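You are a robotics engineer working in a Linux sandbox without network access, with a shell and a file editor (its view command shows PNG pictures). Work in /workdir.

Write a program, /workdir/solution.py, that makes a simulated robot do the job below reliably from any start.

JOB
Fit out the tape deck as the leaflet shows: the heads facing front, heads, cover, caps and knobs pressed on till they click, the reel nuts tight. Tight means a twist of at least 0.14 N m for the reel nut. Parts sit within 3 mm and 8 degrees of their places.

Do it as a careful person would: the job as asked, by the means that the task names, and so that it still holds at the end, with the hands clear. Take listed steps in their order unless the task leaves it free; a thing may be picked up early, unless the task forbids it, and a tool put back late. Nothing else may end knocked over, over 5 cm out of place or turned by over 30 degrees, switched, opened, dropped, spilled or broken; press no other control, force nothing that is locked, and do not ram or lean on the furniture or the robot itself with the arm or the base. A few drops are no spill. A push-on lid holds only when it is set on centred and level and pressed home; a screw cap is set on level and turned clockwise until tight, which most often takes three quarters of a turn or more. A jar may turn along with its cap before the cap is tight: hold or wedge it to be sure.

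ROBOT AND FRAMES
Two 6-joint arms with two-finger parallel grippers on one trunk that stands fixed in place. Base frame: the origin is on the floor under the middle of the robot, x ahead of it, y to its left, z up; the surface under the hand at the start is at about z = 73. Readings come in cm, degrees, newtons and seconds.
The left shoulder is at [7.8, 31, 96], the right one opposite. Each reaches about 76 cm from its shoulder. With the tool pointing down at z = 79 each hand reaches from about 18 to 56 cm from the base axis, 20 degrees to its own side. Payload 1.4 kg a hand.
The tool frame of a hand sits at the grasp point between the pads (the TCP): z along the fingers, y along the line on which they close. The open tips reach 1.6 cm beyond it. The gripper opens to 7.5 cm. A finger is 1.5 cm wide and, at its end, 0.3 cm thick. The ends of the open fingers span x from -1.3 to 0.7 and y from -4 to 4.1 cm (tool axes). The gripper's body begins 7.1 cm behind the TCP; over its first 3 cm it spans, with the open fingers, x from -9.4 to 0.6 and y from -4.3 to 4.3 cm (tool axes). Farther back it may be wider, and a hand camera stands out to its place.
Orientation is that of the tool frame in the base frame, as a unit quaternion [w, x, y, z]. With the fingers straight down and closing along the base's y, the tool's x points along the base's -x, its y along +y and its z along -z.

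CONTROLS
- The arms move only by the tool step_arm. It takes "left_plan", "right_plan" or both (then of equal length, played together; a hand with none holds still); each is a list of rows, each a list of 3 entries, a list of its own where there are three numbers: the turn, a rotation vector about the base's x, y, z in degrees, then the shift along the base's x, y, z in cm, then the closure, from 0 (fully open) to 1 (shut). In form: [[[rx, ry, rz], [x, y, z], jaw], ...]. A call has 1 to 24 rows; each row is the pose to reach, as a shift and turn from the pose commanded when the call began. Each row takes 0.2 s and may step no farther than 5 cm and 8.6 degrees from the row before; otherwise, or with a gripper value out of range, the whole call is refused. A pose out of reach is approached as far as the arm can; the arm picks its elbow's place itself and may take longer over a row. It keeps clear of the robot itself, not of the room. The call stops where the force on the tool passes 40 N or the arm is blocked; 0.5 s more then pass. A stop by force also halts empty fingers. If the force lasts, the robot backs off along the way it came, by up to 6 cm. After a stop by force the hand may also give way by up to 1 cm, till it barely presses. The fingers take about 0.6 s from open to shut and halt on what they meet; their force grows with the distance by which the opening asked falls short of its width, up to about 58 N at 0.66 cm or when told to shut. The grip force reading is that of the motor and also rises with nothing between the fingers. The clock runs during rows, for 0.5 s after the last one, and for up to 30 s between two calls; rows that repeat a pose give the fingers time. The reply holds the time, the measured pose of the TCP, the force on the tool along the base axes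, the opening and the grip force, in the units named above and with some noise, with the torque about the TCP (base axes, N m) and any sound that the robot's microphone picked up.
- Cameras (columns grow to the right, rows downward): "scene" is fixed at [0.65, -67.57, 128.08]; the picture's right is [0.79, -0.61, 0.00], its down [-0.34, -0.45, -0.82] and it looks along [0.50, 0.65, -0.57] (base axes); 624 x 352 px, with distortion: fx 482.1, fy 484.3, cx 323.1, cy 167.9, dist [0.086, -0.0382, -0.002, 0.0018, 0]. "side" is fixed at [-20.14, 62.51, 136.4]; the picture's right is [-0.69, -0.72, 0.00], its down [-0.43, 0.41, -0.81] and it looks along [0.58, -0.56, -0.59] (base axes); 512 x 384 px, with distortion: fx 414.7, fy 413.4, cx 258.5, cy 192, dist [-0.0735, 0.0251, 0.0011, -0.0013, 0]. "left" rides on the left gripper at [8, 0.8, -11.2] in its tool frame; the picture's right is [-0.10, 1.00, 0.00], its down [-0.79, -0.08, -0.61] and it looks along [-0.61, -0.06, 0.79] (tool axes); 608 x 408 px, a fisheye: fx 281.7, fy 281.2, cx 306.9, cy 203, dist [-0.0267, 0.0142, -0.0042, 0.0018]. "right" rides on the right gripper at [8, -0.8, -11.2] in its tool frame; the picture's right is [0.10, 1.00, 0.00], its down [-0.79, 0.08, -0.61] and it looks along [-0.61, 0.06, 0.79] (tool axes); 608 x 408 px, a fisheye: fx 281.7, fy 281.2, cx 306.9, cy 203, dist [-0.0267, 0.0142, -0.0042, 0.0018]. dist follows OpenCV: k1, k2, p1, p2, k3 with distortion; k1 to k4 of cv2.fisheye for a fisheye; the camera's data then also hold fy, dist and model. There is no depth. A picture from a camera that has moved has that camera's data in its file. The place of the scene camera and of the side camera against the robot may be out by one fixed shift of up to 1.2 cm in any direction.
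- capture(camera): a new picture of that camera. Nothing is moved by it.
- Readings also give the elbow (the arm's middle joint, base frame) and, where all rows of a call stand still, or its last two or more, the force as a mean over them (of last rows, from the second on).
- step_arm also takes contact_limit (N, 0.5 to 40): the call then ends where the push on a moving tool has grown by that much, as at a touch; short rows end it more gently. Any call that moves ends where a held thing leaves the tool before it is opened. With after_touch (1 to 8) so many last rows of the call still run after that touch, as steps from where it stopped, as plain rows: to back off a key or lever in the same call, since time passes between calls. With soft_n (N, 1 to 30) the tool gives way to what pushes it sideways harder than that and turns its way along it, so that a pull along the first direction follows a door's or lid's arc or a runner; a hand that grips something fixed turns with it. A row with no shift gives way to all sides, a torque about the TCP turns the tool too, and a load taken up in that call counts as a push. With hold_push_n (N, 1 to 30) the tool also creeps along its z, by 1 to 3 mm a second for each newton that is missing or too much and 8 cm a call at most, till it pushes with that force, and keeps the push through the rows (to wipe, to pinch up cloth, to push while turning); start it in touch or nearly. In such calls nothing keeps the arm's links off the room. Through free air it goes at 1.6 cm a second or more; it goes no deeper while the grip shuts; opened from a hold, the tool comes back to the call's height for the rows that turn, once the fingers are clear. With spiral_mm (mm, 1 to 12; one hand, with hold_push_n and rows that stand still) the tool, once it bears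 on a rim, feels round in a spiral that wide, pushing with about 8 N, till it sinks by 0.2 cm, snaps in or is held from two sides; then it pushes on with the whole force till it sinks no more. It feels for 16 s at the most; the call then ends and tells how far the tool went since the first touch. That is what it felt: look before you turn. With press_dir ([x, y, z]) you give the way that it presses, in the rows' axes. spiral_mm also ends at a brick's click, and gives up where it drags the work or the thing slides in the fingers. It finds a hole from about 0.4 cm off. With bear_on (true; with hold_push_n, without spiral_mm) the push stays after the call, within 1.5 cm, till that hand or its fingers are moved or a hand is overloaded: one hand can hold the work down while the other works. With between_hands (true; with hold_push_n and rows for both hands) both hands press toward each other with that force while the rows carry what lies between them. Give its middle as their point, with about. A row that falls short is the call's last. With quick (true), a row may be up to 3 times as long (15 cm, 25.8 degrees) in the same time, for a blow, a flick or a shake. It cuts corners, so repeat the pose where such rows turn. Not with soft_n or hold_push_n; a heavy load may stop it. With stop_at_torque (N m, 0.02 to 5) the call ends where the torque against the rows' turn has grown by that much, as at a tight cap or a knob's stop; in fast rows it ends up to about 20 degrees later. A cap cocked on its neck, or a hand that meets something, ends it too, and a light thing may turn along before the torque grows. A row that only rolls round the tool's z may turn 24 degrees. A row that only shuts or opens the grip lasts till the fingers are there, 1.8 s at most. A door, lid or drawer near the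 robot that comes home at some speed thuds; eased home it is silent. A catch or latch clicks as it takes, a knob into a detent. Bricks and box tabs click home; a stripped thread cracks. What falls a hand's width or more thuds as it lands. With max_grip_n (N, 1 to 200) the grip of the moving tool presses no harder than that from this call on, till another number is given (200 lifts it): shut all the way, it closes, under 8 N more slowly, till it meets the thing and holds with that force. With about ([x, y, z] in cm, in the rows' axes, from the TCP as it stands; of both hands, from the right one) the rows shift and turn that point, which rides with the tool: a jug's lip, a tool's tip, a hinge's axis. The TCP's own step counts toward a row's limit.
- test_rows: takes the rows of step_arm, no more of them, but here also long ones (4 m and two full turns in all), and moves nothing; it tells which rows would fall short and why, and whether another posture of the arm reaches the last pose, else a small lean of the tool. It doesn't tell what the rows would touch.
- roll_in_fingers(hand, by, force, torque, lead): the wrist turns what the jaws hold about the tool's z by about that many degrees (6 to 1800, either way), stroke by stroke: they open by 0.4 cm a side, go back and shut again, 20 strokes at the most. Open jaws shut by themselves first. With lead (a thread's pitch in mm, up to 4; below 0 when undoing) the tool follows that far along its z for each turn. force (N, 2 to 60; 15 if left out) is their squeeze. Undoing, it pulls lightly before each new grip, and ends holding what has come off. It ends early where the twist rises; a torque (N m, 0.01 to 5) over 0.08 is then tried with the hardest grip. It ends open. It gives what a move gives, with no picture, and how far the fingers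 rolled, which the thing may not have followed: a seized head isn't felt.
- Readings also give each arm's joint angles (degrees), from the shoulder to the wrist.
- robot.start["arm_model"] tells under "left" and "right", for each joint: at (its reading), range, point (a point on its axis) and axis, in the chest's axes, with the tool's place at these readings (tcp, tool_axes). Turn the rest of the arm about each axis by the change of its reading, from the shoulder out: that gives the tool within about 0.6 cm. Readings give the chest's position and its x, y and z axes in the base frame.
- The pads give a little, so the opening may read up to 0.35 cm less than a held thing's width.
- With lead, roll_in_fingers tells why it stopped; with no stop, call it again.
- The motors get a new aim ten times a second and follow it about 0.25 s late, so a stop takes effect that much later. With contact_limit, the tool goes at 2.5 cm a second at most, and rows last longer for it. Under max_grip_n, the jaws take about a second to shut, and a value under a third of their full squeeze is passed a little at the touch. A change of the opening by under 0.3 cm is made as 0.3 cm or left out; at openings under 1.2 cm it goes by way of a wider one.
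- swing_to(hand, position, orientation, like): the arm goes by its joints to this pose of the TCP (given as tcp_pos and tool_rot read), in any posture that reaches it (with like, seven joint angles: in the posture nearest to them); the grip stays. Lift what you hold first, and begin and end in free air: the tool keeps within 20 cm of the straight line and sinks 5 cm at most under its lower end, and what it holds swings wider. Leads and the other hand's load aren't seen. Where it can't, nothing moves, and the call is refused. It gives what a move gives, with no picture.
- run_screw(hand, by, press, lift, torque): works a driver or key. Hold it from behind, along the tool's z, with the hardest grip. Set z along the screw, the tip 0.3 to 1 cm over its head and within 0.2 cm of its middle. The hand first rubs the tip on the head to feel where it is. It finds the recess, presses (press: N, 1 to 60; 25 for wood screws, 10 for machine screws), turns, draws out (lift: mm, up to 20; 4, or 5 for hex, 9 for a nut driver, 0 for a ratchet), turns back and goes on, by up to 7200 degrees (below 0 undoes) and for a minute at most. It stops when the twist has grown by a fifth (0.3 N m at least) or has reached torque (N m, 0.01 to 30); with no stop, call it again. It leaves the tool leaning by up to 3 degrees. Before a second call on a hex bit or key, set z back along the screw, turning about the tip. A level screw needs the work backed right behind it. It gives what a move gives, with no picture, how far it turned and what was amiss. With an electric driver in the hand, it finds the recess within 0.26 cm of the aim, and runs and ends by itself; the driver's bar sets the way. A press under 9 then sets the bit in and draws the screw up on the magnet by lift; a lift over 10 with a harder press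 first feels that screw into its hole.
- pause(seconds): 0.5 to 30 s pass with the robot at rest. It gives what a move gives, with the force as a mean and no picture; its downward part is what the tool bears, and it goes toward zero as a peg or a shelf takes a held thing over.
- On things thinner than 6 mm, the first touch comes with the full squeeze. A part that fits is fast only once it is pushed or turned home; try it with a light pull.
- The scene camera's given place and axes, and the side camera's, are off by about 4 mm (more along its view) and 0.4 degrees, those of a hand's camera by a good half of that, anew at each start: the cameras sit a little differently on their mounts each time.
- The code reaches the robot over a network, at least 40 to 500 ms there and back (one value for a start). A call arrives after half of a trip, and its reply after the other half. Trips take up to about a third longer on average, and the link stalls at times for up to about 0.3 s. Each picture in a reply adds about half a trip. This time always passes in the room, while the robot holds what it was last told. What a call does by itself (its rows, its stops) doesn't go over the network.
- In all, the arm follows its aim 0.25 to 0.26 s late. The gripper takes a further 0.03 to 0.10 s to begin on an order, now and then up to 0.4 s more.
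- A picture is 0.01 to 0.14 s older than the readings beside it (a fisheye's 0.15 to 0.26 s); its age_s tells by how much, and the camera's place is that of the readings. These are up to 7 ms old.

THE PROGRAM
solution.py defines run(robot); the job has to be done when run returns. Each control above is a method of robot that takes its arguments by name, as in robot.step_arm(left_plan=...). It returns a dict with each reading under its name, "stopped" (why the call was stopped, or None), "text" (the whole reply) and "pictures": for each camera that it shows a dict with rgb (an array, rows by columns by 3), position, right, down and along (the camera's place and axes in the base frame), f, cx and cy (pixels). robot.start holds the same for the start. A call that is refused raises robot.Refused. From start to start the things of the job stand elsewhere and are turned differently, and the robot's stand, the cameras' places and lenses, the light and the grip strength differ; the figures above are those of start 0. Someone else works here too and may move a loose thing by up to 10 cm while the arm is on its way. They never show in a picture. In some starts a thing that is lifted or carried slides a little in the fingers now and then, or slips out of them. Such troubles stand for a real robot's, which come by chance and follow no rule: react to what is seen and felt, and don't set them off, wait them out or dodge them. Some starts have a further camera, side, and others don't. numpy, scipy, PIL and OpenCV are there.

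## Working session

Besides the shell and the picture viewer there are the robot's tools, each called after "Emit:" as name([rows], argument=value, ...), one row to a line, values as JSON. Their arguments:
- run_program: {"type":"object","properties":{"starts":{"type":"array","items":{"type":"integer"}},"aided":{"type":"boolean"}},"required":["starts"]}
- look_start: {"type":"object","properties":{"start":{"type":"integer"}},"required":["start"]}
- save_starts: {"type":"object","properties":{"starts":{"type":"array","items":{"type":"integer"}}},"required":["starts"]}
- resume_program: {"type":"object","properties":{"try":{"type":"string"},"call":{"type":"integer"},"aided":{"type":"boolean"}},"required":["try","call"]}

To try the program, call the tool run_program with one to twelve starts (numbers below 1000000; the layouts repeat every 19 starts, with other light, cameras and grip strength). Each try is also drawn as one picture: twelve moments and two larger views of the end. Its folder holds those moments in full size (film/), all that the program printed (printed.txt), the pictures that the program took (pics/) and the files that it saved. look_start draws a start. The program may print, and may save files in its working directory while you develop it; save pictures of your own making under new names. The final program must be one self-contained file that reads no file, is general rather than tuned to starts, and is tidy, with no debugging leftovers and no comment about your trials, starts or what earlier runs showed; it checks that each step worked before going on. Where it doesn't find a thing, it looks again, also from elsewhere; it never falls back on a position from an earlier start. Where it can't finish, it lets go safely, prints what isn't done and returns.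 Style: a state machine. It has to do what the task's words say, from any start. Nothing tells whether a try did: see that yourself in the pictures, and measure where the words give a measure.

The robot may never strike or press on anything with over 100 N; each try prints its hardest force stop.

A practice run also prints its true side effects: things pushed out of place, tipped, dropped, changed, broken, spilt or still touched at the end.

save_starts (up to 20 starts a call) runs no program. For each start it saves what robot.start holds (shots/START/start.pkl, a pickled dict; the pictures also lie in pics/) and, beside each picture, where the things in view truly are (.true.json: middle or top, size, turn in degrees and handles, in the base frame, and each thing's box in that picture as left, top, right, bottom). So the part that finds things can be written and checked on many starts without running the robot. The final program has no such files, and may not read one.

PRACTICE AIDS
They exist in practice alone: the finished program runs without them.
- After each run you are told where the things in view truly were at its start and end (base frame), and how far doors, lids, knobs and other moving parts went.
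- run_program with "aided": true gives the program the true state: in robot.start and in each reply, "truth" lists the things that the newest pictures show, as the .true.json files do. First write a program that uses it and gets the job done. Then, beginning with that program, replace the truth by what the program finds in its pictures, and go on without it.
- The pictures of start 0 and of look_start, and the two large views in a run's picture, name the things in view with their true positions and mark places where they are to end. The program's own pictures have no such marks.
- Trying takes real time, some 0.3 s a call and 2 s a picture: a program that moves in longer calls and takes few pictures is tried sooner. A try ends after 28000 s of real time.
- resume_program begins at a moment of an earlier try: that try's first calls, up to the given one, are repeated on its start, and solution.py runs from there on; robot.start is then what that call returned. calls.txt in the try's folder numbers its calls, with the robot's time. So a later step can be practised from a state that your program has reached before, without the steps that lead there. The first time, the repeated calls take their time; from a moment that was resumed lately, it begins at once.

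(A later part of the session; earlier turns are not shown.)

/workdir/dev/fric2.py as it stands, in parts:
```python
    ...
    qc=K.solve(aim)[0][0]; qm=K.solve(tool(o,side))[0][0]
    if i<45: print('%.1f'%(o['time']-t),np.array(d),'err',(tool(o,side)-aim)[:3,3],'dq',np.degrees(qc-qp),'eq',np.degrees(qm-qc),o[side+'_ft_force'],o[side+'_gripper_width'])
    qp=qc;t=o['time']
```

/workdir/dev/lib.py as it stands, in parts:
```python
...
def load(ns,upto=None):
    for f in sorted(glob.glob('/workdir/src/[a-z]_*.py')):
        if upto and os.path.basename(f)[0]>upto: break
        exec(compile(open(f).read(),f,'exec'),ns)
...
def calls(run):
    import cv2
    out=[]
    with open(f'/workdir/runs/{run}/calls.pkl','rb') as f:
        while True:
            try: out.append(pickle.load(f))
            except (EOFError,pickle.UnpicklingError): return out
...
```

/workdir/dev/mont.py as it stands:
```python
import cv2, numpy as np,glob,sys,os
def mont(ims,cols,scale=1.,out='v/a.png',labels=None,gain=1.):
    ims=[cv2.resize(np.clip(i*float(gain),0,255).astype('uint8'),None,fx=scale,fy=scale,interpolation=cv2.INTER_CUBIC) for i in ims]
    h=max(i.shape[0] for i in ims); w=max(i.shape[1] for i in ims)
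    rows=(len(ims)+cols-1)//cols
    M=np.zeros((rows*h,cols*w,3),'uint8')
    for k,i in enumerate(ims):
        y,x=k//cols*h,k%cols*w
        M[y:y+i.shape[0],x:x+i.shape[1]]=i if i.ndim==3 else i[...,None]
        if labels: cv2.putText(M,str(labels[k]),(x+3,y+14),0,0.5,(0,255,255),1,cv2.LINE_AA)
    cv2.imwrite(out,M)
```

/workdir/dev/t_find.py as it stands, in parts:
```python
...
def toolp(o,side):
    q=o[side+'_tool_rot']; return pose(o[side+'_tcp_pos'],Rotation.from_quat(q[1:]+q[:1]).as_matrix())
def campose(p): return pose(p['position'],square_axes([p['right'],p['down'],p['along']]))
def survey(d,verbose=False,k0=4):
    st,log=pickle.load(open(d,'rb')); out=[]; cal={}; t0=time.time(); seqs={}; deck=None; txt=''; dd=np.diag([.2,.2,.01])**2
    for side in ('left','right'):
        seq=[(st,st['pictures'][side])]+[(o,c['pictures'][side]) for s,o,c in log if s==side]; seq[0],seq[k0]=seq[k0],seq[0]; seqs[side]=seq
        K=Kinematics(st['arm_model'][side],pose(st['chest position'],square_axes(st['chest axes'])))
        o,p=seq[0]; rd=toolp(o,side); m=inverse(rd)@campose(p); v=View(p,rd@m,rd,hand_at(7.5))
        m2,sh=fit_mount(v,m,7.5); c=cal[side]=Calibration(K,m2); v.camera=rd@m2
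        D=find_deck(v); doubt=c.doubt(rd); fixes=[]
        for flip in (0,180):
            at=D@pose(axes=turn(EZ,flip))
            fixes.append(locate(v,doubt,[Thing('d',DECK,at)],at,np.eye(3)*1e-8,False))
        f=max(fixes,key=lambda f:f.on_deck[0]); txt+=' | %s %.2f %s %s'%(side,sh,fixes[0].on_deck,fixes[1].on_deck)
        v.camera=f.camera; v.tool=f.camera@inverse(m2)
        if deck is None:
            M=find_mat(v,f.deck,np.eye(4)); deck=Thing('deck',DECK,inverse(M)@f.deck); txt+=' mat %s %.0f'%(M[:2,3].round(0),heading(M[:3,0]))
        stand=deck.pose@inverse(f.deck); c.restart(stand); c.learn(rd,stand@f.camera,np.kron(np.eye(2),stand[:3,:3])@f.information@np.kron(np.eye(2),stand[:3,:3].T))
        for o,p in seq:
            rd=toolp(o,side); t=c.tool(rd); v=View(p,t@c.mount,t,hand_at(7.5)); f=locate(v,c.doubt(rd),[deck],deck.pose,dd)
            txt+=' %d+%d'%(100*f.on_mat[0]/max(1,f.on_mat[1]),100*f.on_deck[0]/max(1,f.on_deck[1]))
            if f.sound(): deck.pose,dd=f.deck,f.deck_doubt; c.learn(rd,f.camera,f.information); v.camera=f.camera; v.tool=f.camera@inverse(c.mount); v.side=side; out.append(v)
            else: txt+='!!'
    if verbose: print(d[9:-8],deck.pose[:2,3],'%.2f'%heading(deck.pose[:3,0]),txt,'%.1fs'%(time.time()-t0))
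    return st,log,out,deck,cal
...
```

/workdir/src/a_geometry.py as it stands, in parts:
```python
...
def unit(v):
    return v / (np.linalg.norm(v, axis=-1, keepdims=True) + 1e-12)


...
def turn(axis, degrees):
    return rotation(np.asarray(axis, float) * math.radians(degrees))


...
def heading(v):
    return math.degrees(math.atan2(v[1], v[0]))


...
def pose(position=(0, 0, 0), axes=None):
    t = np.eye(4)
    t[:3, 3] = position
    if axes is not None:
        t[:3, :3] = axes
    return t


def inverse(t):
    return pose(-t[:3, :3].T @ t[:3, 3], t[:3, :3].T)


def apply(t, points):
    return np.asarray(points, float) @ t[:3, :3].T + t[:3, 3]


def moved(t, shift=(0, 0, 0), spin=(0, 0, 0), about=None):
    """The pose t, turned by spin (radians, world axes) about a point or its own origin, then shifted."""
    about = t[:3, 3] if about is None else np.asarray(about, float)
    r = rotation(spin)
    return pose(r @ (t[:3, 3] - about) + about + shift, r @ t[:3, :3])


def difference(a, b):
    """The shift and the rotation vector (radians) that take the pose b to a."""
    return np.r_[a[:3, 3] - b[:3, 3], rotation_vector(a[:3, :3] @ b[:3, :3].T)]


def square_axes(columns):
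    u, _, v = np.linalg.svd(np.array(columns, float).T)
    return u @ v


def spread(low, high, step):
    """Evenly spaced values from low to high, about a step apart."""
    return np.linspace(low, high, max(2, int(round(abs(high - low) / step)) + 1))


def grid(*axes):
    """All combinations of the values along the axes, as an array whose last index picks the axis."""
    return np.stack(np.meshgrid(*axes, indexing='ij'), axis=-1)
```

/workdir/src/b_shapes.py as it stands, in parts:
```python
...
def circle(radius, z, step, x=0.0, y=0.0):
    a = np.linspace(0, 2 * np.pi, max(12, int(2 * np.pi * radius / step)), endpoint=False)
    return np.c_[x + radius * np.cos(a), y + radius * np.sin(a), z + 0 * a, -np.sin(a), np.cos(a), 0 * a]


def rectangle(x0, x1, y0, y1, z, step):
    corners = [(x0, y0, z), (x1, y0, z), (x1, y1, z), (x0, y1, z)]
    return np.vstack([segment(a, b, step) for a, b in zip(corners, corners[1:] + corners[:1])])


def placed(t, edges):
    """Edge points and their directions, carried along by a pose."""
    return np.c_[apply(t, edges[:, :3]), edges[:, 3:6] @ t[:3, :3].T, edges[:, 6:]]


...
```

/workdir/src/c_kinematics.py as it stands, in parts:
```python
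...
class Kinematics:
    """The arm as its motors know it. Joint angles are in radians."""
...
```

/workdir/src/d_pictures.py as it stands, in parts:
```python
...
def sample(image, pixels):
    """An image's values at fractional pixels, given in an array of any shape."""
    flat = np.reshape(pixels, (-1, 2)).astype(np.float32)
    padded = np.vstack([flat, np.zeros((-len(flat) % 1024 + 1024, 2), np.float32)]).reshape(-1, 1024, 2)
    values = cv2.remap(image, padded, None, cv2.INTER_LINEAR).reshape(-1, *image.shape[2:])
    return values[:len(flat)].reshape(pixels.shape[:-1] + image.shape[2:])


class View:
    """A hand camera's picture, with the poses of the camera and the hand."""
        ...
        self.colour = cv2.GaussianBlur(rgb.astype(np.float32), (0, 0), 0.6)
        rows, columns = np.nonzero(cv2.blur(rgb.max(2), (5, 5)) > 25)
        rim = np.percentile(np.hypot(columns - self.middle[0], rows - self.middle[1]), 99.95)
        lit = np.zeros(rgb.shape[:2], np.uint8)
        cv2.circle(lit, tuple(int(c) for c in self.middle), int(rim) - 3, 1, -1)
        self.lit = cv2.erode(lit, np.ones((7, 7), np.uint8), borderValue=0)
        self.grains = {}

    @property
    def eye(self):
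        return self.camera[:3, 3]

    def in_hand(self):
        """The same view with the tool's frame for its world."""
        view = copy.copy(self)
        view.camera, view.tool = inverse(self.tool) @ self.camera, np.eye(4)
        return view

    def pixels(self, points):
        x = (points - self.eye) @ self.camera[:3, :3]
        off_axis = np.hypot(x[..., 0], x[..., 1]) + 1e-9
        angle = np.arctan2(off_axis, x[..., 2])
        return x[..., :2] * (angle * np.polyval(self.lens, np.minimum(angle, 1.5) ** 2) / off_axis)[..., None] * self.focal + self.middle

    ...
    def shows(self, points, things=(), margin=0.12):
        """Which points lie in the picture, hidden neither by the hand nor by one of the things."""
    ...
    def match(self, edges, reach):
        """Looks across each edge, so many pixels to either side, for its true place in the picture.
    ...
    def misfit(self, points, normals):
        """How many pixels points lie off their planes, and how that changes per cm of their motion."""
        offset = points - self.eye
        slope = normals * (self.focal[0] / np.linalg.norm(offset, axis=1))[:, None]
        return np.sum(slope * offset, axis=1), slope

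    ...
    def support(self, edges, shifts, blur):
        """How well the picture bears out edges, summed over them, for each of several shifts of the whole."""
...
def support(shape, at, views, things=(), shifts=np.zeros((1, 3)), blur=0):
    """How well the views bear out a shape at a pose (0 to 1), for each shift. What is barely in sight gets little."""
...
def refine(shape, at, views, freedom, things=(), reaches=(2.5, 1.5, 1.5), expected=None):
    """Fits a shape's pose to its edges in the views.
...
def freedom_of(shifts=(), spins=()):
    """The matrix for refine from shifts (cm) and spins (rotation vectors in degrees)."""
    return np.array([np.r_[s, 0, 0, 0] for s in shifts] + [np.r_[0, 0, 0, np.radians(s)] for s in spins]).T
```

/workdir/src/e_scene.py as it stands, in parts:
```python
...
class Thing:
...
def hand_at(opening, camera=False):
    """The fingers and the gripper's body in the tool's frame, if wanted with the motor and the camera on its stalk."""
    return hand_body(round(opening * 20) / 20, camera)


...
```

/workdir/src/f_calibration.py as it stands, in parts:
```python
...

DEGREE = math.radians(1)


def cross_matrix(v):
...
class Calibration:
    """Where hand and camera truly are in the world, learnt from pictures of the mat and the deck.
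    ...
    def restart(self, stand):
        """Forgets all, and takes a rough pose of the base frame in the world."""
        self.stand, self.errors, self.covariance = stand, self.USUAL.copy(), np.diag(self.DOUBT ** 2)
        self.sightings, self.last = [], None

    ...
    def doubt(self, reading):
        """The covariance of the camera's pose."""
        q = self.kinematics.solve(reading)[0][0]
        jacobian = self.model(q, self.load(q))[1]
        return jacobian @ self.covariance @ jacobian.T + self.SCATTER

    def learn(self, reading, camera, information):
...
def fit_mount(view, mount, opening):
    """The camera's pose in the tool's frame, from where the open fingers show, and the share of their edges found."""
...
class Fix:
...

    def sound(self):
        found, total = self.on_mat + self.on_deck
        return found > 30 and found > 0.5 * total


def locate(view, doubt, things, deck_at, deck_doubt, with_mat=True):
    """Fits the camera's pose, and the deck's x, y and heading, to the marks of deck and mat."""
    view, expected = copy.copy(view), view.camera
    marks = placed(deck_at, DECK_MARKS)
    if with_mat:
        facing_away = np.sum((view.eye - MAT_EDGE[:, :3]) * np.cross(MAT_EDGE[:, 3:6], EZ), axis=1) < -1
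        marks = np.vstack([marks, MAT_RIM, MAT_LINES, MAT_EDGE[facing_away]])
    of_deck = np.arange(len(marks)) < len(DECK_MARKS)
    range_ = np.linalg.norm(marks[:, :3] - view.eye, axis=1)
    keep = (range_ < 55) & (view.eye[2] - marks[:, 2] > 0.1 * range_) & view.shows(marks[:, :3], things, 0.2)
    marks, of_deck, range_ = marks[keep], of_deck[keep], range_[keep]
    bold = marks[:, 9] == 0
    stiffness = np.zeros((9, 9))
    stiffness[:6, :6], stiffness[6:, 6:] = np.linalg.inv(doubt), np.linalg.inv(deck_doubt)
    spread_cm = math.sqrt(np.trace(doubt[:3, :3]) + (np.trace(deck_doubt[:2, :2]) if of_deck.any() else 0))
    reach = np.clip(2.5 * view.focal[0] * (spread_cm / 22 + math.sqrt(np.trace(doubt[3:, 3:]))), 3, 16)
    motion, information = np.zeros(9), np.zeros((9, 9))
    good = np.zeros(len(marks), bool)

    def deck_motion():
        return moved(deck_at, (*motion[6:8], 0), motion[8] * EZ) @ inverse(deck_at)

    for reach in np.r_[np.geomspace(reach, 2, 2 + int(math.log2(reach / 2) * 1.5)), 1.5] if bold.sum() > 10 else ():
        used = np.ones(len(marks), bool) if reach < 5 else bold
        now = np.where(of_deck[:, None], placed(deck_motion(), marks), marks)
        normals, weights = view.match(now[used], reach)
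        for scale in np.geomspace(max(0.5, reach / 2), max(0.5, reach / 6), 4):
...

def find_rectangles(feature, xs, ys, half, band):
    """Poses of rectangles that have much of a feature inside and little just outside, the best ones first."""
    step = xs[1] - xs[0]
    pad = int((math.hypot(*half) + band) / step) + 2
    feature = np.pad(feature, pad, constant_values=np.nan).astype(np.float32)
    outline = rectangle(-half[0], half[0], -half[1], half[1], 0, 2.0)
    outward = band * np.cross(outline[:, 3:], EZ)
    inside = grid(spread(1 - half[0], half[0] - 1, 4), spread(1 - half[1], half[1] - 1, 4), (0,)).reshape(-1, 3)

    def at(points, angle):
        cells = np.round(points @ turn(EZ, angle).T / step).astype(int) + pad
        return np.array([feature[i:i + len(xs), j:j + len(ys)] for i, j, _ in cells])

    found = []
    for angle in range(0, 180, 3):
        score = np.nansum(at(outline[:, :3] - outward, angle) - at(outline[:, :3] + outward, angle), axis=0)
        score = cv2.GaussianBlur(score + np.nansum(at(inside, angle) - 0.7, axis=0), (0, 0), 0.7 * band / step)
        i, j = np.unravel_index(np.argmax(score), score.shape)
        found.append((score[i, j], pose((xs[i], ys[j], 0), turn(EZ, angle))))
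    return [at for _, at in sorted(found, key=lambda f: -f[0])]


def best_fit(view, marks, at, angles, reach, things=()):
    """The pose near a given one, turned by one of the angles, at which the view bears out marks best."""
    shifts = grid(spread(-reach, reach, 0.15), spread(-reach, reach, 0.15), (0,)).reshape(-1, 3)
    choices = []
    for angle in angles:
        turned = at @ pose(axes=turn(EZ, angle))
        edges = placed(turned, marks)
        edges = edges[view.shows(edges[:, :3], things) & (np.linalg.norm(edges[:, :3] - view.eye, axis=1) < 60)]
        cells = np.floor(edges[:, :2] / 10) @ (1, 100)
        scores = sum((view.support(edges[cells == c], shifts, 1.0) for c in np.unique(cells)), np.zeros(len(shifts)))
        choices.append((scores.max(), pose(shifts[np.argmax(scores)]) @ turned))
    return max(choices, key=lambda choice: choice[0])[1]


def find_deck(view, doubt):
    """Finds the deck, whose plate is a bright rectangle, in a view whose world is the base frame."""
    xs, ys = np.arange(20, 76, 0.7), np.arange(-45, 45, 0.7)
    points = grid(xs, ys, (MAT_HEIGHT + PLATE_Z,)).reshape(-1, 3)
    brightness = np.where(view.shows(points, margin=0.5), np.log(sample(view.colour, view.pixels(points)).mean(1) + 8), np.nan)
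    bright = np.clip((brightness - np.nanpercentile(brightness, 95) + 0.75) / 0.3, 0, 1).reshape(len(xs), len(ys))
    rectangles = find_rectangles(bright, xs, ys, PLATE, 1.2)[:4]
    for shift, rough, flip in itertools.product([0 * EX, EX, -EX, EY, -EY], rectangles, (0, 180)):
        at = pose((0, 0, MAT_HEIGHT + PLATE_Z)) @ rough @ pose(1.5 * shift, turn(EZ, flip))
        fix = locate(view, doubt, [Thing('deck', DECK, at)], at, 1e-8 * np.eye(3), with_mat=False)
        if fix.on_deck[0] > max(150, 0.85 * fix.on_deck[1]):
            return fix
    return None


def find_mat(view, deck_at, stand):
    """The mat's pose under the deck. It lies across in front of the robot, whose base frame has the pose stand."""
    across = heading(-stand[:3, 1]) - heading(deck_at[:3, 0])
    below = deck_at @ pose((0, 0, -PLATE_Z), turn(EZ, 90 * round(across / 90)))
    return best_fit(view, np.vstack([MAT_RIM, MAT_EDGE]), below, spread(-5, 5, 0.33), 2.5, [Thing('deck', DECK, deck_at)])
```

```bash
cd /workdir && python - <<'EOF'
s=open('src/f_calibration.py').read()
a=s.index('def best_fit'); b=s.index('def find_deck')
s=s[:a]+s[b:]
a=s.index('def find_mat')
s=s[:a]+'''def find_mat(view, deck_at):
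    """The pose of the mat under the deck, by its pale rim, in a view whose world is the base frame."""
    rim = rectangle(*(np.outer(np.add(MAT_INNER, MAT_OUTER) / 2, (-1, 1)).ravel()), 0, 2.0)
    across = 0.8 * np.cross(rim[:, 3:], EZ)
    shifts = grid(spread(-2, 2, 0.2), spread(-2, 2, 0.2), (0,)).reshape(-1, 1, 3)
    red, choices = np.log(view.colour[..., 0] + 8), []
    for angle in spread(-104, -76, 0.4):
        at = pose(deck_at[:3, 3] - PLATE_Z * EZ, turn(EZ, angle))
        shown = view.shows(apply(at, rim[:, :3]), [Thing('deck', DECK, deck_at)], 0.5)
        inner, middle, outer = (sample(red, view.pixels(apply(at, (rim[:, :3] + k * across)[shown]) + shifts)) for k in (-1, 0, 1))
        scores = np.clip(middle - np.maximum(inner, outer), -0.1, 0.6).sum(1)
        choices.append((scores.max() - 0.3 * np.linalg.norm(shifts[np.argmax(scores)]), pose(shifts[np.argmax(scores), 0]) @ at))
    return max(choices, key=lambda choice: choice[0])[1]
'''
open('src/f_calibration.py','w').write(s)
s=open('dev/t_find.py').read()
a=s.index('        D=find_deck'); b=s.index('        v.camera=f.camera; v.tool=f.camera@inverse(m2)\n')
s=s[:a]+'''        f=find_deck(v,c.doubt(rd)); txt+=' | '
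        if f is None:
            seq[0],seq[1]=seq[1],seq[0]; o,p=seq[0]; rd=toolp(o,side); v=View(p,rd@m2,rd,hand_at(7.5)); f=find_deck(v,c.doubt(rd))
        if f is None: continue
'''+s[b:]
s=s.replace('find_mat(v,f.deck,np.eye(4))','find_mat(v,f.deck)').replace('k0=4','k0=0')
open('dev/t_find.py','w').write(s)
EOF
time python dev/t_find.py 2>&1 | cut -c1-260
```

```text
start1 [-0.01  0.  ] -0.03  |  mat [49.  7.] -90 96+98 61+98 69+93 48+94 56+96 |  73+99 70+95 55+89 45+93 94+96 2.6s
start2 [ 0.05 -0.04] -0.13  |  mat [43. 11.] -93 65+90 41+64 26+55!! 32+53!! 58+74 |  42+98 64+94 53+91 30+91 88+97 2.7s
start3 [0.01 0.01] -0.02  |  mat [54. -9.] -90 83+99 100+98 70+92 42+94 85+98 |  68+99 31+96 45+80 47+94 58+96 3.7s
start4 [ 0.09 -0.01] -0.02  |  mat [53.  8.] -90 57+97 100+97 70+92 32+94 43+95 |  75+97 73+91 55+90 43+92 88+97 3.1s
start5 [0.   0.01] -0.05  |  mat [56. -3.] -84 81+98 100+92 70+93 41+95 85+97 |  78+95 32+98 43+87 47+90 62+97 3.0s
start6 [-0.09 -0.04] -0.06  |  mat [45.  8.] -90 73+99 58+95 67+89 50+94 65+98 |  69+99 55+84 52+81 44+68 97+82 2.1s
start7 [-0.02 -0.03] -0.12  |  mat [54. -7.] -90 76+95 100+94 41+61 40+82 27+31!! |  90+98 8+54!! 41+6!! 9+5!! 4+10!! 2.9s
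start8 [ 1.05 -0.51] 91.07  |  mat [41.  9.] -91 56+95 74+100 60+90 39+89 66+97 |  73+97 60+91 26+95 42+80 90+93 4.0s
start9 [ 0.01 -0.03] -0.03  |  mat [54. -7.] -90 68+97 100+94 73+68 40+96 81+97 |  73+96 32+97 39+89 45+94 56+96 2.4s
start0 [0.09 0.03] -0.03  |  mat [46. 10.] -87 77+99 59+97 63+93 44+97 83+97 |  68+99 74+96 61+93 44+92 99+97 1.8s
start10 [0.01 0.02] -0.04  |  mat [47.  1.] -87 76+89 64+98 63+81 39+57!! 93+97 |  70+99 46+95 57+91 32+94 76+96 1.8s
start11 [ 0.02 -0.03] -0.04  |  mat [49. 13.] -90 100+98 62+97 23+80!! 47+84 48+90 |  67+97 76+86 43+76 43+56 76+83 1.7s
start12 [ 2.09 -0.59] -93.54  |  mat [39.  3.] -90 78+93 63+93 32+87 36+87 73+95 |  68+98 54+94 36+78 27+87 75+87 1.7s
start13 [-0.11 -0.02] -0.01  |  mat [47.  9.] -87 90+98 59+99 70+92 45+95 75+97 |  67+99 49+96 50+91 44+92 100+96 1.9s
start14 [ 0. -0.] -0.02  |  mat [42.  8.] -90 96+98 60+96 63+89 45+96 60+96 |  73+99 56+96 48+91 41+95 99+96 1.8s
start15 [-0.04  0.09] 0.31  |  mat [56. 13.] -88 54+99 72+100 43+91 43+95 49+89 |  47+86 90+0!! 41+65 41+80 83+96 3.4s
start16 [ 0.02 -0.01] -0.01  |  mat [56. -2.] -87 79+97 100+95 69+81 1+33!! 82+96 |  81+89 43+88 61+86 30+85 40+86 3.0s
start17 [ 0.09 -0.01] -0.02  |  mat [56.  3.] -93 69+98 80+100 24+12!! 4+88!! 4+15!! |  91+97 67+96 53+91 45+96 86+97 3.8s
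start18 [-0.11 -0.02] -0.02  |  mat [50. 12.] -90 96+94 56+98 64+91 48+90 32+95 |  69+99 65+84 50+87 43+90 94+96 2.2s
real	0m50.416s
user	1m3.700s
sys	0m1.050s
```

```bash
cd /workdir && sed -i 's/shifts = grid(spread(-2, 2, 0.2), spread(-2, 2, 0.2), (0,)).reshape(-1, 1, 3)/shifts = grid(spread(-3.2, 3.2, 0.25), spread(-2, 2, 0.2), (0,)).reshape(-1, 3) @ turn(EZ, 90)/; s/view.pixels(apply(at, (rim\[:, :3\] + k \* across)\[shown\]) + shifts))/view.pixels(apply(at, (rim[:, :3] + k * across)[shown]) + shifts[:, None]))/; s/pose(shifts\[np.argmax(scores), 0\]) @ at/pose(shifts[np.argmax(scores)]) @ at/' src/f_calibration.py && cat > dev/dbg.py <<'EOF'
import sys; sys.path.insert(0,'/workdir/dev')
from t_find import *
def draw(im,v,edges,col,s=1):
    for u in v.pixels(edges[:,:3]):
        if abs(u).max()<1e4: cv2.circle(im,tuple(int((a*s+(s-1)/2)*16) for a in u),14,col,-1,cv2.LINE_AA,4)
st,log,views,deck,cal=survey('runs/007_start0/log.pkl',True)
ims=[]
for v in [views[k] for k in (3,8)]:
    im=cv2.resize(v.colour[...,::-1].astype('uint8'),None,fx=1.5,fy=1.5,interpolation=cv2.INTER_CUBIC)
    fa=np.sum((v.eye - MAT_EDGE[:, :3]) * np.cross(MAT_EDGE[:, 3:6], EZ), axis=1) < -1
    m=np.vstack([MAT_RIM,MAT_EDGE[fa]]); r=np.linalg.norm(m[:,:3]-v.eye,axis=1); m=m[(r<55)&v.shows(m[:,:3],[deck],.2)]
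    n,w=v.match(m,1.5); mis=v.misfit(m[:,:3],n)[0]; g=(w>.3)&(abs(mis)<.8)
    draw(im,v,m[g],(0,255,0),1.5); draw(im,v,m[~g],(0,0,255),1.5); ims.append(im)
mont(ims,2,1)
EOF
python dev/dbg.py
```

```text
start0 [0.11 0.03] -0.03  |  mat [46. 10.] -87 77+99 59+97 62+93 44+96 83+97 |  68+99 74+97 61+92 44+91 99+97 2.6s
```

View /workdir/v/a.png

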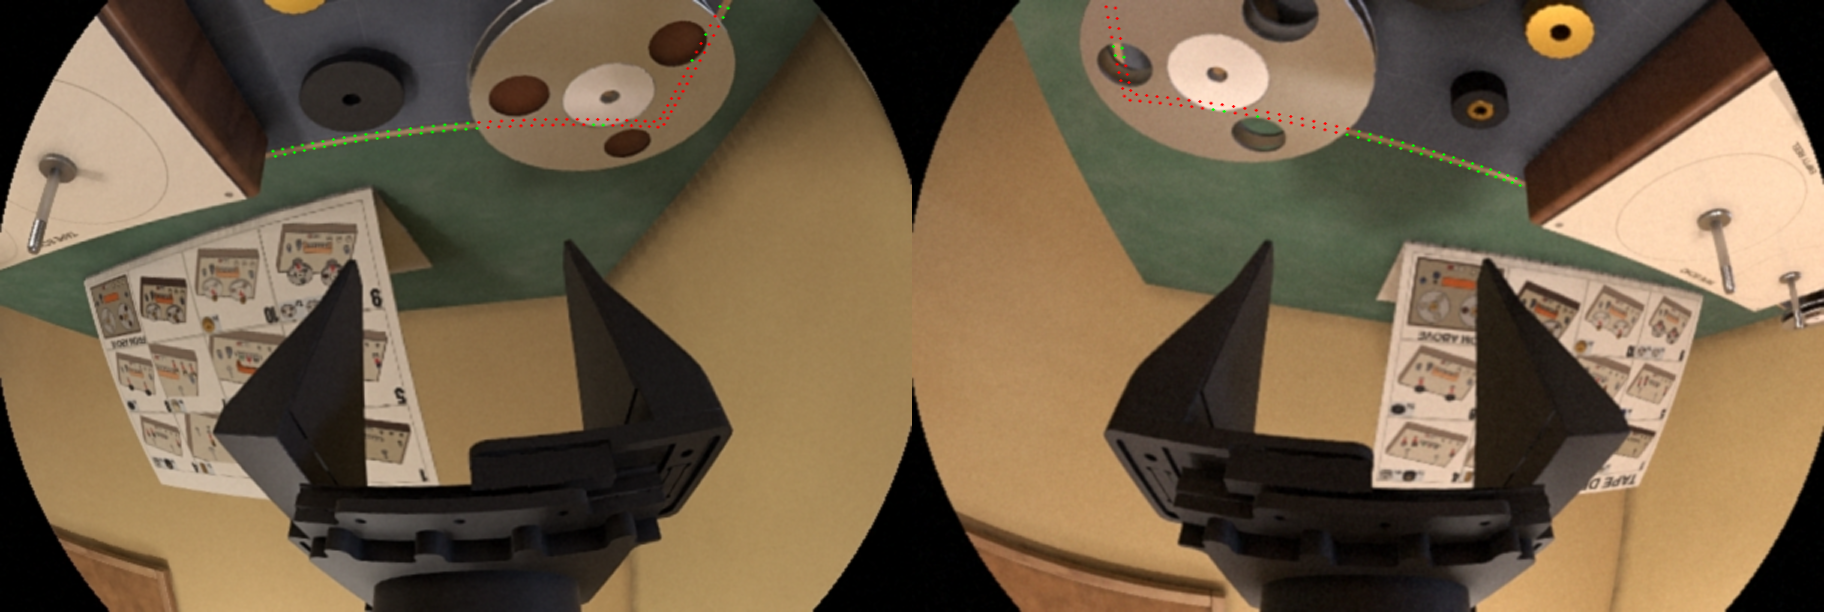

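```bash
cd /workdir && python - <<'EOF'
s=open('src/f_calibration.py').read()
s=s.replace('''    def sound(self):
        found, total = self.on_mat + self.on_deck
        return found > 30 and found > 0.5 * total
''','''    @property
    def found(self):
        return self.on_mat[0] + self.on_deck[0]

    def sound(self):
        return self.found > 30 and self.found > 0.4 * self.on_mat[1] + 0.7 * self.on_deck[1]
''')
s=s.replace('''def locate(view, doubt, things, deck_at, deck_doubt, with_mat=True):
    """Fits the camera's pose, and the deck's x, y and heading, to the marks of deck and mat."""
''','''def locate(view, doubt, things, deck_at, deck_doubt, with_mat=True, start=np.zeros(6)):
    """Fits the camera's pose, from a start beside the expected one, and the deck's x, y and heading to their marks."""
''')
s=s.replace('''    motion, information = np.zeros(9), np.zeros((9, 9))
    good = np.zeros(len(marks), bool)
''','''    motion, information, good = np.r_[start, 0, 0, 0], np.zeros((9, 9)), np.zeros(len(marks), bool)
    view.camera = moved(expected, start[:3], start[3:])
''')
s=s.replace('''def find_rectangles(''','''def locate_surely(view, doubt, things, deck_at, deck_doubt):
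    """Like locate; where few marks are found, it tries again from other likely poses."""
    fix = locate(view, doubt, things, deck_at, deck_doubt)
    sizes, ways = np.linalg.eigh(doubt * np.outer(LEVERS, LEVERS))
    for start in [f * math.sqrt(sizes[k]) * ways[:, k] / LEVERS for k in (5, 4, 3) for f in (1.5, -1.5)]:
        if fix.found > 0.7 * fix.on_mat[1] + 0.88 * fix.on_deck[1]:
            break
        fix = max(fix, locate(view, doubt, things, deck_at, deck_doubt, start=start), key=lambda f: f.found)
    return fix


def find_rectangles(''')
s=s.replace('''DEGREE = math.radians(1)
''','''DEGREE = math.radians(1)
LEVERS = np.array([1, 1, 1, 20, 20, 20])  # make a camera's shifts and spins comparable
''')
open('src/f_calibration.py','w').write(s)
EOF
sed -i 's/f=locate(v,c.doubt(rd),\[deck\],deck.pose,dd)/f=locate_surely(v,c.doubt(rd),[deck]+reels,deck.pose,dd)/; s/^def survey/reels=[Thing("r",REEL,pose((x,8,3.2))) for x in (-35.5,35.5)]\ndef survey/' dev/t_find.py; time python dev/t_find.py 2>&1 | cut -c1-260; python - <<'EOF'
import sys; sys.path.insert(0,'/workdir/dev')
from lib import *
c=calls('009_start0'); print(c[5][2]['text']); print([k for k in c[5][2]])
EOF
```

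```text
start1 [-0.01  0.  ] -0.02  |  mat [49.  7.] -90 96+98 97+98 99+93 100+94 100+96 |  73+99 79+95 62+89 100+93 100+96 2.9s
start2 [ 0.04 -0.08] -0.23  |  mat [43. 11.] -93 79+90 59+65 36+55!! 72+50 94+65 |  28+98 54+95 60+78 62+91 83+97 4.6s
start3 [0.01 0.01] -0.01  |  mat [54. -9.] -90 98+99 100+98 87+92 97+94 99+98 |  68+99 48+96 51+80 100+94 100+96 3.3s
start4 [-0.01 -0.01] 0.01  |  mat [53.  8.] -90 91+98 100+97 98+92 71+93 69+97 |  79+97 88+91 60+89 97+64 100+96 2.5s
start5 [0.   0.01] -0.05  |  mat [56. -3.] -84 100+98 100+92 94+93 97+95 100+97 |  78+95 49+98 48+87 100+90 100+97 3.1s
start6 [-0.14 -0.05] -0.07  |  mat [45.  8.] -90 92+99 94+96 95+81 100+94 100+98 |  75+99 63+75 59+76 100+69 97+75 3.2s
start7 [-0.04 -0.09] -0.34  |  mat [54. -7.] -90 95+95 100+94 48+62!! 100+84 11+89 |  34+98 43+48!! 54+40!! 38+16!! 69+96 4.3s
start8 [ 1.05 -0.51] 91.07  |  mat [41.  9.] -91 85+95 92+100 78+90 72+89 86+96 |  83+97 71+91 30+94 97+80 90+93 3.9s
start9 [ 0.   -0.03] -0.03  |  mat [54. -7.] -90 85+97 100+94 84+69 100+95 82+97 |  73+96 48+97 47+89 97+94 97+96 4.0s
start0 [0.11 0.03] -0.03  |  mat [46. 10.] -87 92+99 94+97 84+93 95+96 99+97 |  71+99 88+97 71+92 97+91 100+97 2.6s
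start10 [0.   0.02] -0.04  |  mat [47.  1.] -87 94+89 84+98 81+81 92+57 100+97 |  70+99 64+95 62+91 63+94 89+96 2.6s
start11 [ 0.02 -0.03] -0.04  |  mat [49. 13.] -90 100+98 98+97 30+80!! 94+82 95+90 |  75+97 87+86 49+76 100+56 80+84 3.6s
start12 [ 2.21 -0.6 ] -93.49  |  mat [39.  4.] -90 96+94 92+93 40+89 68+63 84+91 |  65+98 71+94 43+68 67+86 79+87 3.6s
start13 [-0.02 -0.01] -0.00  |  mat [47.  9.] -87 94+99 96+99 98+93 95+93 91+97 |  64+99 81+95 59+91 97+92 100+96 3.2s
start14 [ 0. -0.] -0.02  |  mat [42.  8.] -90 96+98 97+96 87+89 95+96 100+96 |  78+99 68+96 56+91 100+95 99+96 2.7s
start15 [-0.03  0.08] 0.30  |  mat [56. 13.] -88 87+99 72+100 60+91 86+95 93+90 |  54+86 90+0!! 43+74 94+79 88+95 3.3s
start16 [ 0.03 -0.01] -0.01  |  mat [56. -2.] -87 97+97 100+95 88+80 0+36!! 93+96 |  81+89 65+88 67+86 60+85 64+86 3.4s
start17 [ 0.11 -0.01] -0.01  |  mat [56.  3.] -93 96+97 78+100 26+10!! 41+89 0+18!! |  91+97 84+96 54+91 100+96 100+97 3.4s
start18 [-0.17 -0.02] -0.01  |  mat [50. 11.] -90 92+94 86+98 89+90 98+90 56+95 |  76+99 58+92 55+92 92+91 99+96 2.1s
taken
['stopped', 'text', 'taken', 'pictures']
real	1m3.266s
user	1m26.265s
sys	0m1.263s
```

```bash
cd /workdir && cat > dev/dbg.py <<'EOF'
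import sys; sys.path.insert(0,'/workdir/dev')
from t_find import *
def draw(im,v,edges,col,s=1):
    for u in v.pixels(edges[:,:3]):
        if abs(u).max()<1e4: cv2.circle(im,tuple(int((a*s+(s-1)/2)*16) for a in u),14,col,-1,cv2.LINE_AA,4)
ims=[]
for d,ks in (('006_start2',(0,1)),('006_start6',(6,8))):
  st,log,views,deck,cal=survey(f'runs/{d}/log.pkl',True)
  for v in [views[k] for k in ks]:
    im=cv2.resize(v.colour[...,::-1].astype('uint8'),None,fx=1.5,fy=1.5,interpolation=cv2.INTER_CUBIC)
    fa=np.sum((v.eye - MAT_EDGE[:, :3]) * np.cross(MAT_EDGE[:, 3:6], EZ), axis=1) < -1
    m=np.vstack([MAT_RIM,MAT_EDGE[fa],placed(deck.pose,DECK_MARKS)]); r=np.linalg.norm(m[:,:3]-v.eye,axis=1); m=m[(r<55)&v.shows(m[:,:3],[deck]+reels,.2)]
    n,w=v.match(m,1.5); mis=v.misfit(m[:,:3],n)[0]; g=(w>.3)&(abs(mis)<.8)
    draw(im,v,m[g],(0,255,0),1.5); draw(im,v,m[~g],(0,0,255),1.5); ims.append(im[:400])
mont(ims,2,1)
EOF
python dev/dbg.py
```

```text
start2 [ 0.04 -0.08] -0.23  |  mat [43. 11.] -93 79+90 59+65 36+55!! 72+50 94+65 |  28+98 54+95 60+78 62+91 83+97 5.5s
start6 [-0.14 -0.05] -0.07  |  mat [45.  8.] -90 92+99 94+96 95+81 100+94 100+98 |  75+99 63+75 59+76 100+69 97+75 2.7s
```

View /workdir/v/a.png

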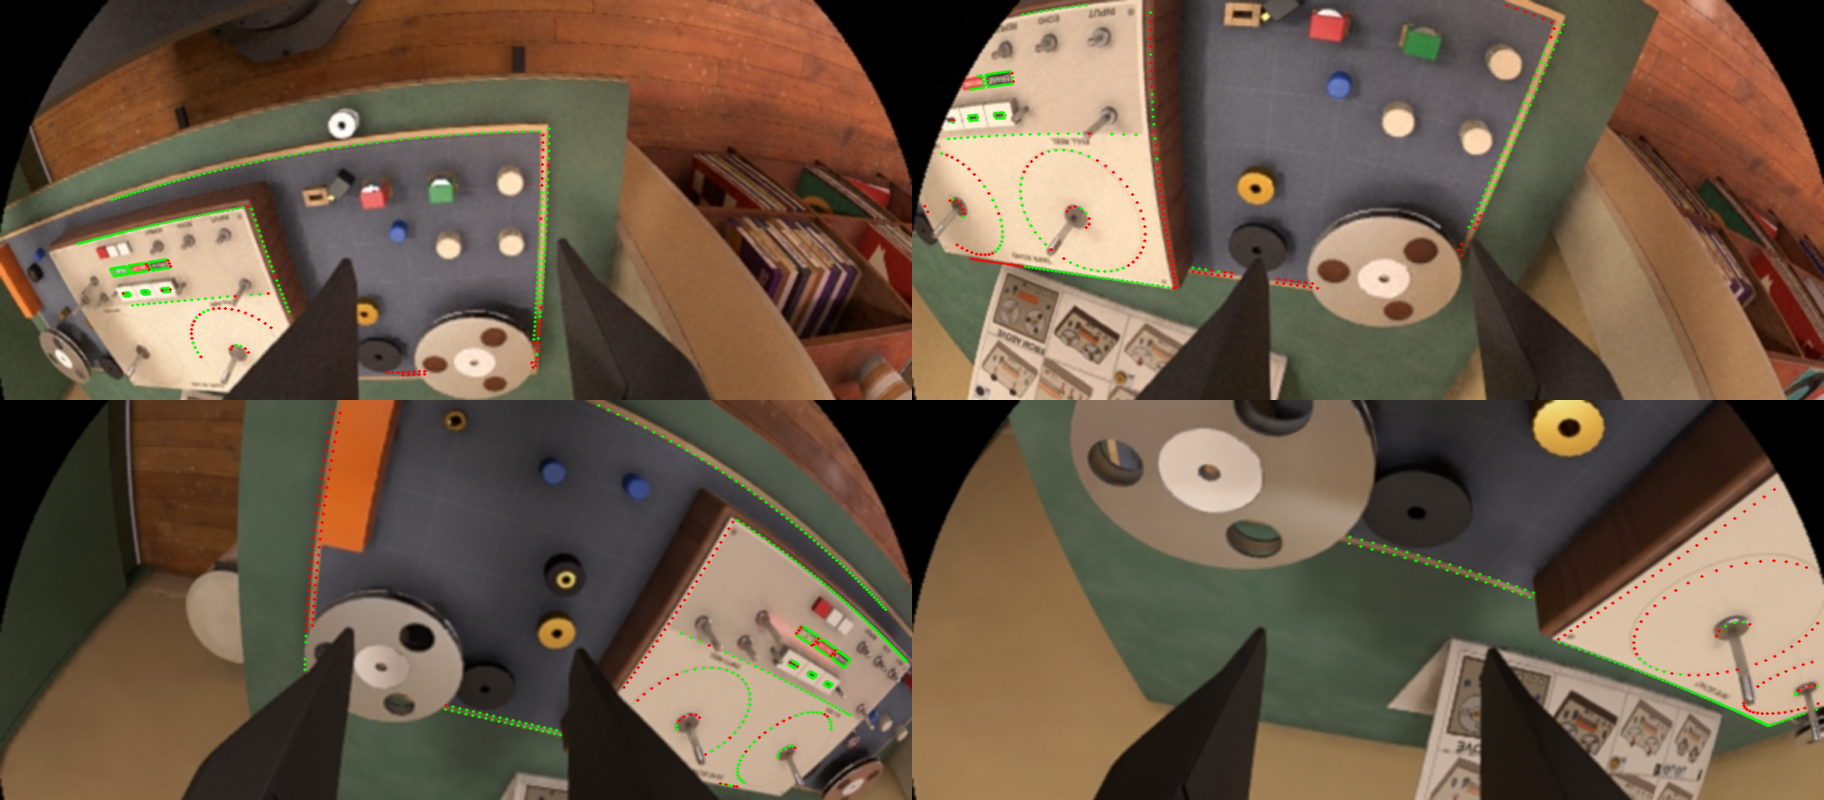

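```bash
cd /workdir && python - <<'EOF'
s=open('src/f_calibration.py').read()
a=s.index('def locate_surely'); b=s.index('def find_rectangles')
s=s[:a]+'''def locate_surely(view, doubt, things, deck_at, deck_doubt):
    """Like locate; while too few marks are found, it tries again with more doubt and from other likely poses."""
    fix = locate(view, doubt, things, deck_at, deck_doubt)
    doubt, deck_doubt = 4 * doubt + np.diag(0.2 / LEVERS) ** 2, deck_doubt + np.diag([0.15, 0.15, 0.3 * DEGREE]) ** 2
    sizes, ways = np.linalg.eigh(doubt * np.outer(LEVERS, LEVERS))
    for step in [np.zeros(6)] + [f * math.sqrt(sizes[k]) * ways[:, k] / LEVERS for k in (5, 4, 3) for f in (0.8, -0.8)]:
        if fix.found > 0.75 * fix.on_mat[1] + 0.9 * fix.on_deck[1]:
            break
        other = locate(view, doubt, things, deck_at, deck_doubt, start=step if step.any() else difference(fix.camera, view.camera))
        fix = other if other.found > 1.03 * fix.found else fix
    return fix


'''+s[b:]
s=s.replace("self.found > 0.4 * self.on_mat[1] + 0.7 * self.on_deck[1]","self.found > 0.45 * self.on_mat[1] + 0.8 * self.on_deck[1]")
open('src/f_calibration.py','w').write(s)
EOF
sed -i 's/deck.pose,dd=f.deck,f.deck_doubt;/deck.pose,dd=f.deck,f.deck_doubt+np.diag([.02,.02,.0005])**2;/' dev/t_find.py; time python dev/t_find.py 2>&1 | cut -c1-260
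```

```text
start1 [0.06 0.02] -0.08  |  mat [49.  7.] -90 96+98 97+98 99+93 100+94 100+96 |  73+99 79+94 71+90 100+93 100+96 2.9s
start2 [0.05 0.01] -0.04  |  mat [43. 11.] -93 79+90 95+96 96+94 98+94 100+97 |  71+97 78+94 65+91 62+92 87+97 2.5s
start3 [ 0.02 -0.  ] -0.02  |  mat [54. -9.] -90 98+99 100+98 87+93 97+94 99+98 |  68+99 48+96 51+80 100+94 100+96 3.4s
start4 [0.04 0.02] -0.08  |  mat [53.  8.] -90 91+98 100+97 98+92 71+93 69+97 |  79+97 88+91 60+89 100+92 100+97 3.0s
start5 [0.02 0.02] -0.07  |  mat [56. -3.] -84 100+98 100+92 94+93 97+95 100+97 |  78+95 49+98 48+87 100+90 100+97 2.9s
start6 [ 0.13 -0.01] -0.07  |  mat [45.  8.] -90 92+99 94+96 95+83 100+94 100+98 |  75+99 81+97 66+91 100+90 100+96 2.1s
start7 [ 0.03 -0.08] 0.12  |  mat [54. -7.] -90 95+95 100+94 88+92 100+94 100+97 |  89+98 51+97 54+85 75+95 67+91 3.9s
start8 [ 1.1  -0.47] 90.99  |  mat [41.  9.] -91 85+95 92+100 78+90 72+89 86+96 |  83+97 70+90 45+94 97+90 79+92 4.2s
start9 [-0.01  0.01] -0.08  |  mat [54. -7.] -90 85+97 100+94 86+78 100+93 99+97 |  73+95 50+97 46+89 97+94 100+96 4.4s
start0 [0.11 0.03] -0.04  |  mat [46. 10.] -87 92+99 94+97 84+93 95+97 99+97 |  71+99 88+97 72+93 97+91 100+97 2.6s
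start10 [-0.01  0.02] -0.06  |  mat [47.  1.] -87 94+89 84+98 83+84 94+94 100+97 |  80+99 64+95 59+92 61+94 88+96 3.5s
start11 [ 0.09 -0.01] -0.02  |  mat [49. 13.] -90 100+98 98+97 86+89 98+93 95+96 |  75+97 83+86 61+91 97+93 88+89 2.9s
start12 [ 2.25 -0.62] -93.53  |  mat [39.  4.] -90 96+94 92+93 86+93 74+87 82+94 |  66+98 71+94 48+85 67+87 77+86 3.5s
start13 [0.04 0.01] -0.05  |  mat [47.  9.] -87 94+99 96+99 98+93 95+93 90+97 |  64+99 81+95 68+92 97+93 100+96 3.3s
start14 [0.08 0.03] -0.04  |  mat [42.  8.] -90 96+98 97+96 87+90 95+96 100+96 |  81+99 69+96 67+91 100+94 99+96 2.5s
start15 [-0.05 -0.01] 0.03  |  mat [56. 13.] -88 87+99 75+100 96+93 98+95 97+95 |  89+87 92+0!! 64+92 97+89 88+96 2.9s
start16 [0.06 0.04] -0.14  |  mat [56. -2.] -87 97+97 100+95 87+80 97+89 93+97 |  82+88 74+97 67+86 60+87 64+87 3.2s
start17 [0.06 0.  ] -0.04  |  mat [56.  3.] -93 96+97 78+100 63+60!! 92+95 4+22!! |  91+97 86+97 58+91 97+96 100+97 3.9s
start18 [0.03 0.02] -0.06  |  mat [50. 11.] -90 92+94 86+98 88+90 98+90 65+95 |  76+99 86+91 58+92 100+90 100+96 2.2s
real	1m0.438s
user	1m21.561s
sys	0m1.051s
```

```bash
cd /workdir && cat > src/g_arm.py <<'EOF'


# ---------------------------------------------------------------------------------------------- the arms

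ROW_SHIFT, ROW_TURN, MOST_ROWS = 4.6, 8.0, 24


def camera_pose(picture):
    return pose(picture['position'], square_axes([picture['right'], picture['down'], picture['along']]))


def hand_axes(direction, tilt):
    """The tool's axes with the fingers closing level and pointing down, but tilted toward a heading."""
    return turn(EZ, direction) @ turn(EY, -tilt) @ np.diag([-1.0, 1.0, -1.0])


def tip_at(point, axes):
    return pose(point - axes @ TIP, axes)


class Arm:
    """One arm with its camera. It takes and gives true poses in the world."""

    def __init__(self, robot, side, bench):
        start = robot.start
        self.robot, self.side, self.bench = robot, side, bench
        self.closure = 0.0
        self.note(start)
        kinematics = Kinematics(start['arm_model'][side], pose(start['chest position'], square_axes(start['chest axes'])))
        self.calibration = Calibration(kinematics, inverse(self.reading) @ camera_pose(start['pictures'][side]))

    def note(self, reply):
        w, x, y, z = reply[f'{self.side}_tool_rot']
        self.reading = pose(reply[f'{self.side}_tcp_pos'], Rotation.from_quat([x, y, z, w]).as_matrix())
        self.opening, self.reply = reply[f'{self.side}_gripper_width'], reply

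    @property
    def tool(self):
        return self.calibration.tool(self.reading)

    def play(self, rows, **options):
        """Plays rows of shifts and rotation vectors (radians) in the base frame."""
        plan = [[np.degrees(row[3:]).round(3).tolist(), row[:3].round(3).tolist(), float(self.closure)] for row in rows]
        self.note(self.robot.step_arm(**{f'{self.side}_plan': plan}, **options))
        return self.reply

    def move(self, *tools, pace=1.0, **options):
        """Moves through true poses. The rows count from where the arm reads, so that they make up for its lag."""
        path, last = [], self.reading
        for reading in map(self.calibration.reading, tools):
            way = difference(reading, last)
            count = math.ceil(max(np.linalg.norm(way[:3]) / ROW_SHIFT, np.linalg.norm(way[3:]) / DEGREE / ROW_TURN, 0.01) / pace)
            path += [moved(last, *np.split(way * (k + 1) / count, 2)) for k in range(count)]
            last = reading
        origin = self.reading
        for first in range(0, len(path), MOST_ROWS):
            part = path[first:first + MOST_ROWS]
            if self.play([difference(p, origin) for p in part], **options)['stopped']:
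                return False
            origin = part[-1]
        return True

    def settle(self, tool, tolerance=0.1, tries=3, about=TIP):
        """Corrects what the soft joints leave over, as measured at a point in the tool's frame."""
        for _ in range(tries):
            now = self.tool
            if np.linalg.norm(apply(now, about) - apply(tool, about)) < tolerance and np.linalg.norm(difference(now, tool)[3:]) < 1.5 * DEGREE:
                break
            self.move(tool)

    def open_to(self, opening, **options):
        self.closure = float(np.clip(1 - opening / FULL_OPENING, 0, 1))
        self.play([np.zeros(6)], **options)

    def direction(self, way):
        """A true direction as the rows must name it."""
        tool = self.tool
        return unit(self.calibration.reading(moved(tool, way))[:3, 3] - self.calibration.reading(tool)[:3, 3]).round(4).tolist()

    def picture(self):
        """A view from where the camera is believed to be."""
        tool = self.tool
        return View(self.robot.capture(camera=self.side)['pictures'][self.side], tool @ self.calibration.mount, tool, hand_at(self.opening))

    def look(self):
        """A view, put in its place by the marks on mat and deck if it shows enough of them."""
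        view, bench, calibration = self.picture(), self.bench, self.calibration
        fix = locate_surely(view, calibration.doubt(self.reading), bench.things, bench.deck.pose, bench.deck_doubt)
        view.placed, view.fix = fix.sound(), fix
        if view.placed:
            view.camera, view.tool = fix.camera, fix.camera @ inverse(calibration.mount)
            bench.deck.pose, bench.deck_doubt = fix.deck, fix.deck_doubt + DECK_DRIFT
            calibration.learn(self.reading, fix.camera, fix.information)
        return view

    def find_bearings(self):
        """Finds the camera's mount, the deck and, for the first arm, the mat, from where the open hand is."""
        bench, calibration = self.bench, self.calibration
        calibration.restart(np.eye(4))
        view = self.picture()
        mount, share = fit_mount(view, calibration.mount, self.opening)
        if share > 0.7:
            calibration.mount, view.camera = mount, view.tool @ mount
        fix = find_deck(view, calibration.doubt(self.reading))
        if fix is None:
            return False
        if bench.deck is None:
            view.camera, view.tool = fix.camera, fix.camera @ inverse(calibration.mount)
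            bench.deck = Thing('deck', DECK, inverse(find_mat(view, fix.deck)) @ fix.deck)
        stand = bench.deck.pose @ inverse(fix.deck)
        turned = np.kron(np.eye(2), stand[:3, :3])
        calibration.restart(stand)
        calibration.learn(self.reading, stand @ fix.camera, turned @ fix.information @ turned.T)
        return True


DECK_DRIFT = np.diag([0.02, 0.02, 0.03 * DEGREE]) ** 2


class Bench:
    """What is known of the things on the table."""

    def __init__(self):
        self.deck, self.deck_doubt = None, np.diag([0.2, 0.2, 0.5 * DEGREE]) ** 2
        self.parts = []

    @property
    def things(self):
        return [self.deck] + self.parts
EOF
cat > dev/xp.py <<'EOF'
# helpers for experiments
import sys; sys.path.insert(0,'/workdir/dev')
import lib; lib.load(globals(),'g')
import json,time,builtins
np.set_printoptions(suppress=True,precision=2,linewidth=200)
LOG=open('log.txt','w',buffering=1)
def say(*a): print(*a,file=LOG)
def truth(start):
    out={}
    for cam in ('scene','side','left','right'):
        try: j=json.load(open(f'/workdir/shots/{start}/pics/000_{cam}.true.json'))
        except FileNotFoundError: continue
        for t in (j if isinstance(j,list) else j['things']): out[(t['name'],tuple(t.get('middle') or t.get('top')))]=t
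    return list(out.values())
def track(thing,views,bench,reach=1.5):
    others=[t for t in bench.things if t is not thing]
    shifts=grid(spread(-reach,reach,.1),spread(-reach,reach,.1),(0,)).reshape(-1,3)
    s=support(thing.shape,thing.pose,views,others,shifts,1.0)
    at=refine(thing.shape,pose(shifts[np.argmax(s)])@thing.pose,views,freedom_of([EX*.3,EY*.3]),others)
    say('track',thing.name,at[:3,3],at[:3,3]-thing.pose[:3,3],support(thing.shape,at,views,others)); thing.pose=at
def in_hand(thing,grip,view):
    v=view.in_hand()
    shifts=grid(spread(-.4,.4,.08),(0,),spread(-.4,.4,.08)).reshape(-1,3)
    s=support(thing.shape,grip,[v],(),shifts,.7)
    at=refine(thing.shape,pose(shifts[np.argmax(s)])@grip,[v],freedom_of([EX*.2,EZ*.2,EY*.05],[EY*3,EX*1]))
    d=difference(at,grip); say('in hand',d[:3],np.degrees(d[3:]),support(thing.shape,at,[v])); return at
def look(a):
    v=a.look(); say('look',a.robot.n,v.placed,v.fix.on_mat,v.fix.on_deck); return v
def report(a,tag):
    o=a.reply; say(tag,a.robot.n,'t',o['time'],'tip',apply(a.tool,TIP),'F',o[a.side+'_ft_force'],'w',a.opening,o[a.side+'_grip_force'],o['stopped'])
EOF
python - <<'EOF'
import json
j=json.load(open('/workdir/shots/0/pics/000_scene.true.json')); print(str(j)[:900])
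EOF
cat > dev/layouts.py <<'EOF'
import json,glob,numpy as np
for s in range(19):
    out={}
    for f in glob.glob(f'/workdir/shots/{s}/pics/000_*.true.json'):
        j=json.load(open(f))
        for t in (j if isinstance(j,list) else j['things']): out[(t['name'],tuple(t.get('middle') or t.get('top')))]=t
    print(s,len(out))
EOF
```

```text
{'time_s': 0.0, 'things': [{'name': 'tape deck', 'centre': [44.4, 7.7, 78.7], 'size': [35.2, 26.2, 9.7], 'yaw': -90.0, 'tilt': 0, 'foot_top_z': [73.9, 83.6], 'box': [174, 84, 375, 212]}, {'name': 'reel table', 'centre': [54.4, 31.2, 74.7], 'size': [5.4, 5.4, 1.6], 'yaw': -90.0, 'tilt': 0, 'foot_top_z': [73.9, 75.5], 'box': [244, 85, 263, 93]}, {'name': 'full tape reel', 'centre': [52.4, 43.2, 77.7], 'size': [12.7, 12.1, 1.2], 'yaw': -90.0, 'tilt': 0, 'foot_top_z': [77.1, 78.3], 'box': [198, 56, 248, 80]}, {'name': 'reel table', 'centre': [45.9, -20.8, 74.7], 'size': [5.4, 5.4, 1.6], 'yaw': 85.0, 'tilt': 0, 'foot_top_z': [73.9, 75.5], 'box': [351, 198, 383, 221]}, {'name': 'empty tape reel', 'centre': [52.4, -27.8, 77.7], 'size': [12.7, 12.1, 1.2], 'yaw': -90.0, 'tilt': 0, 'foot_top_z': [77.1, 78.3], 'box': [387, 178, 466, 233]}, {'name': 'guide roller', 'centre': [47.4, 35.3, 74.7], 'siz
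```

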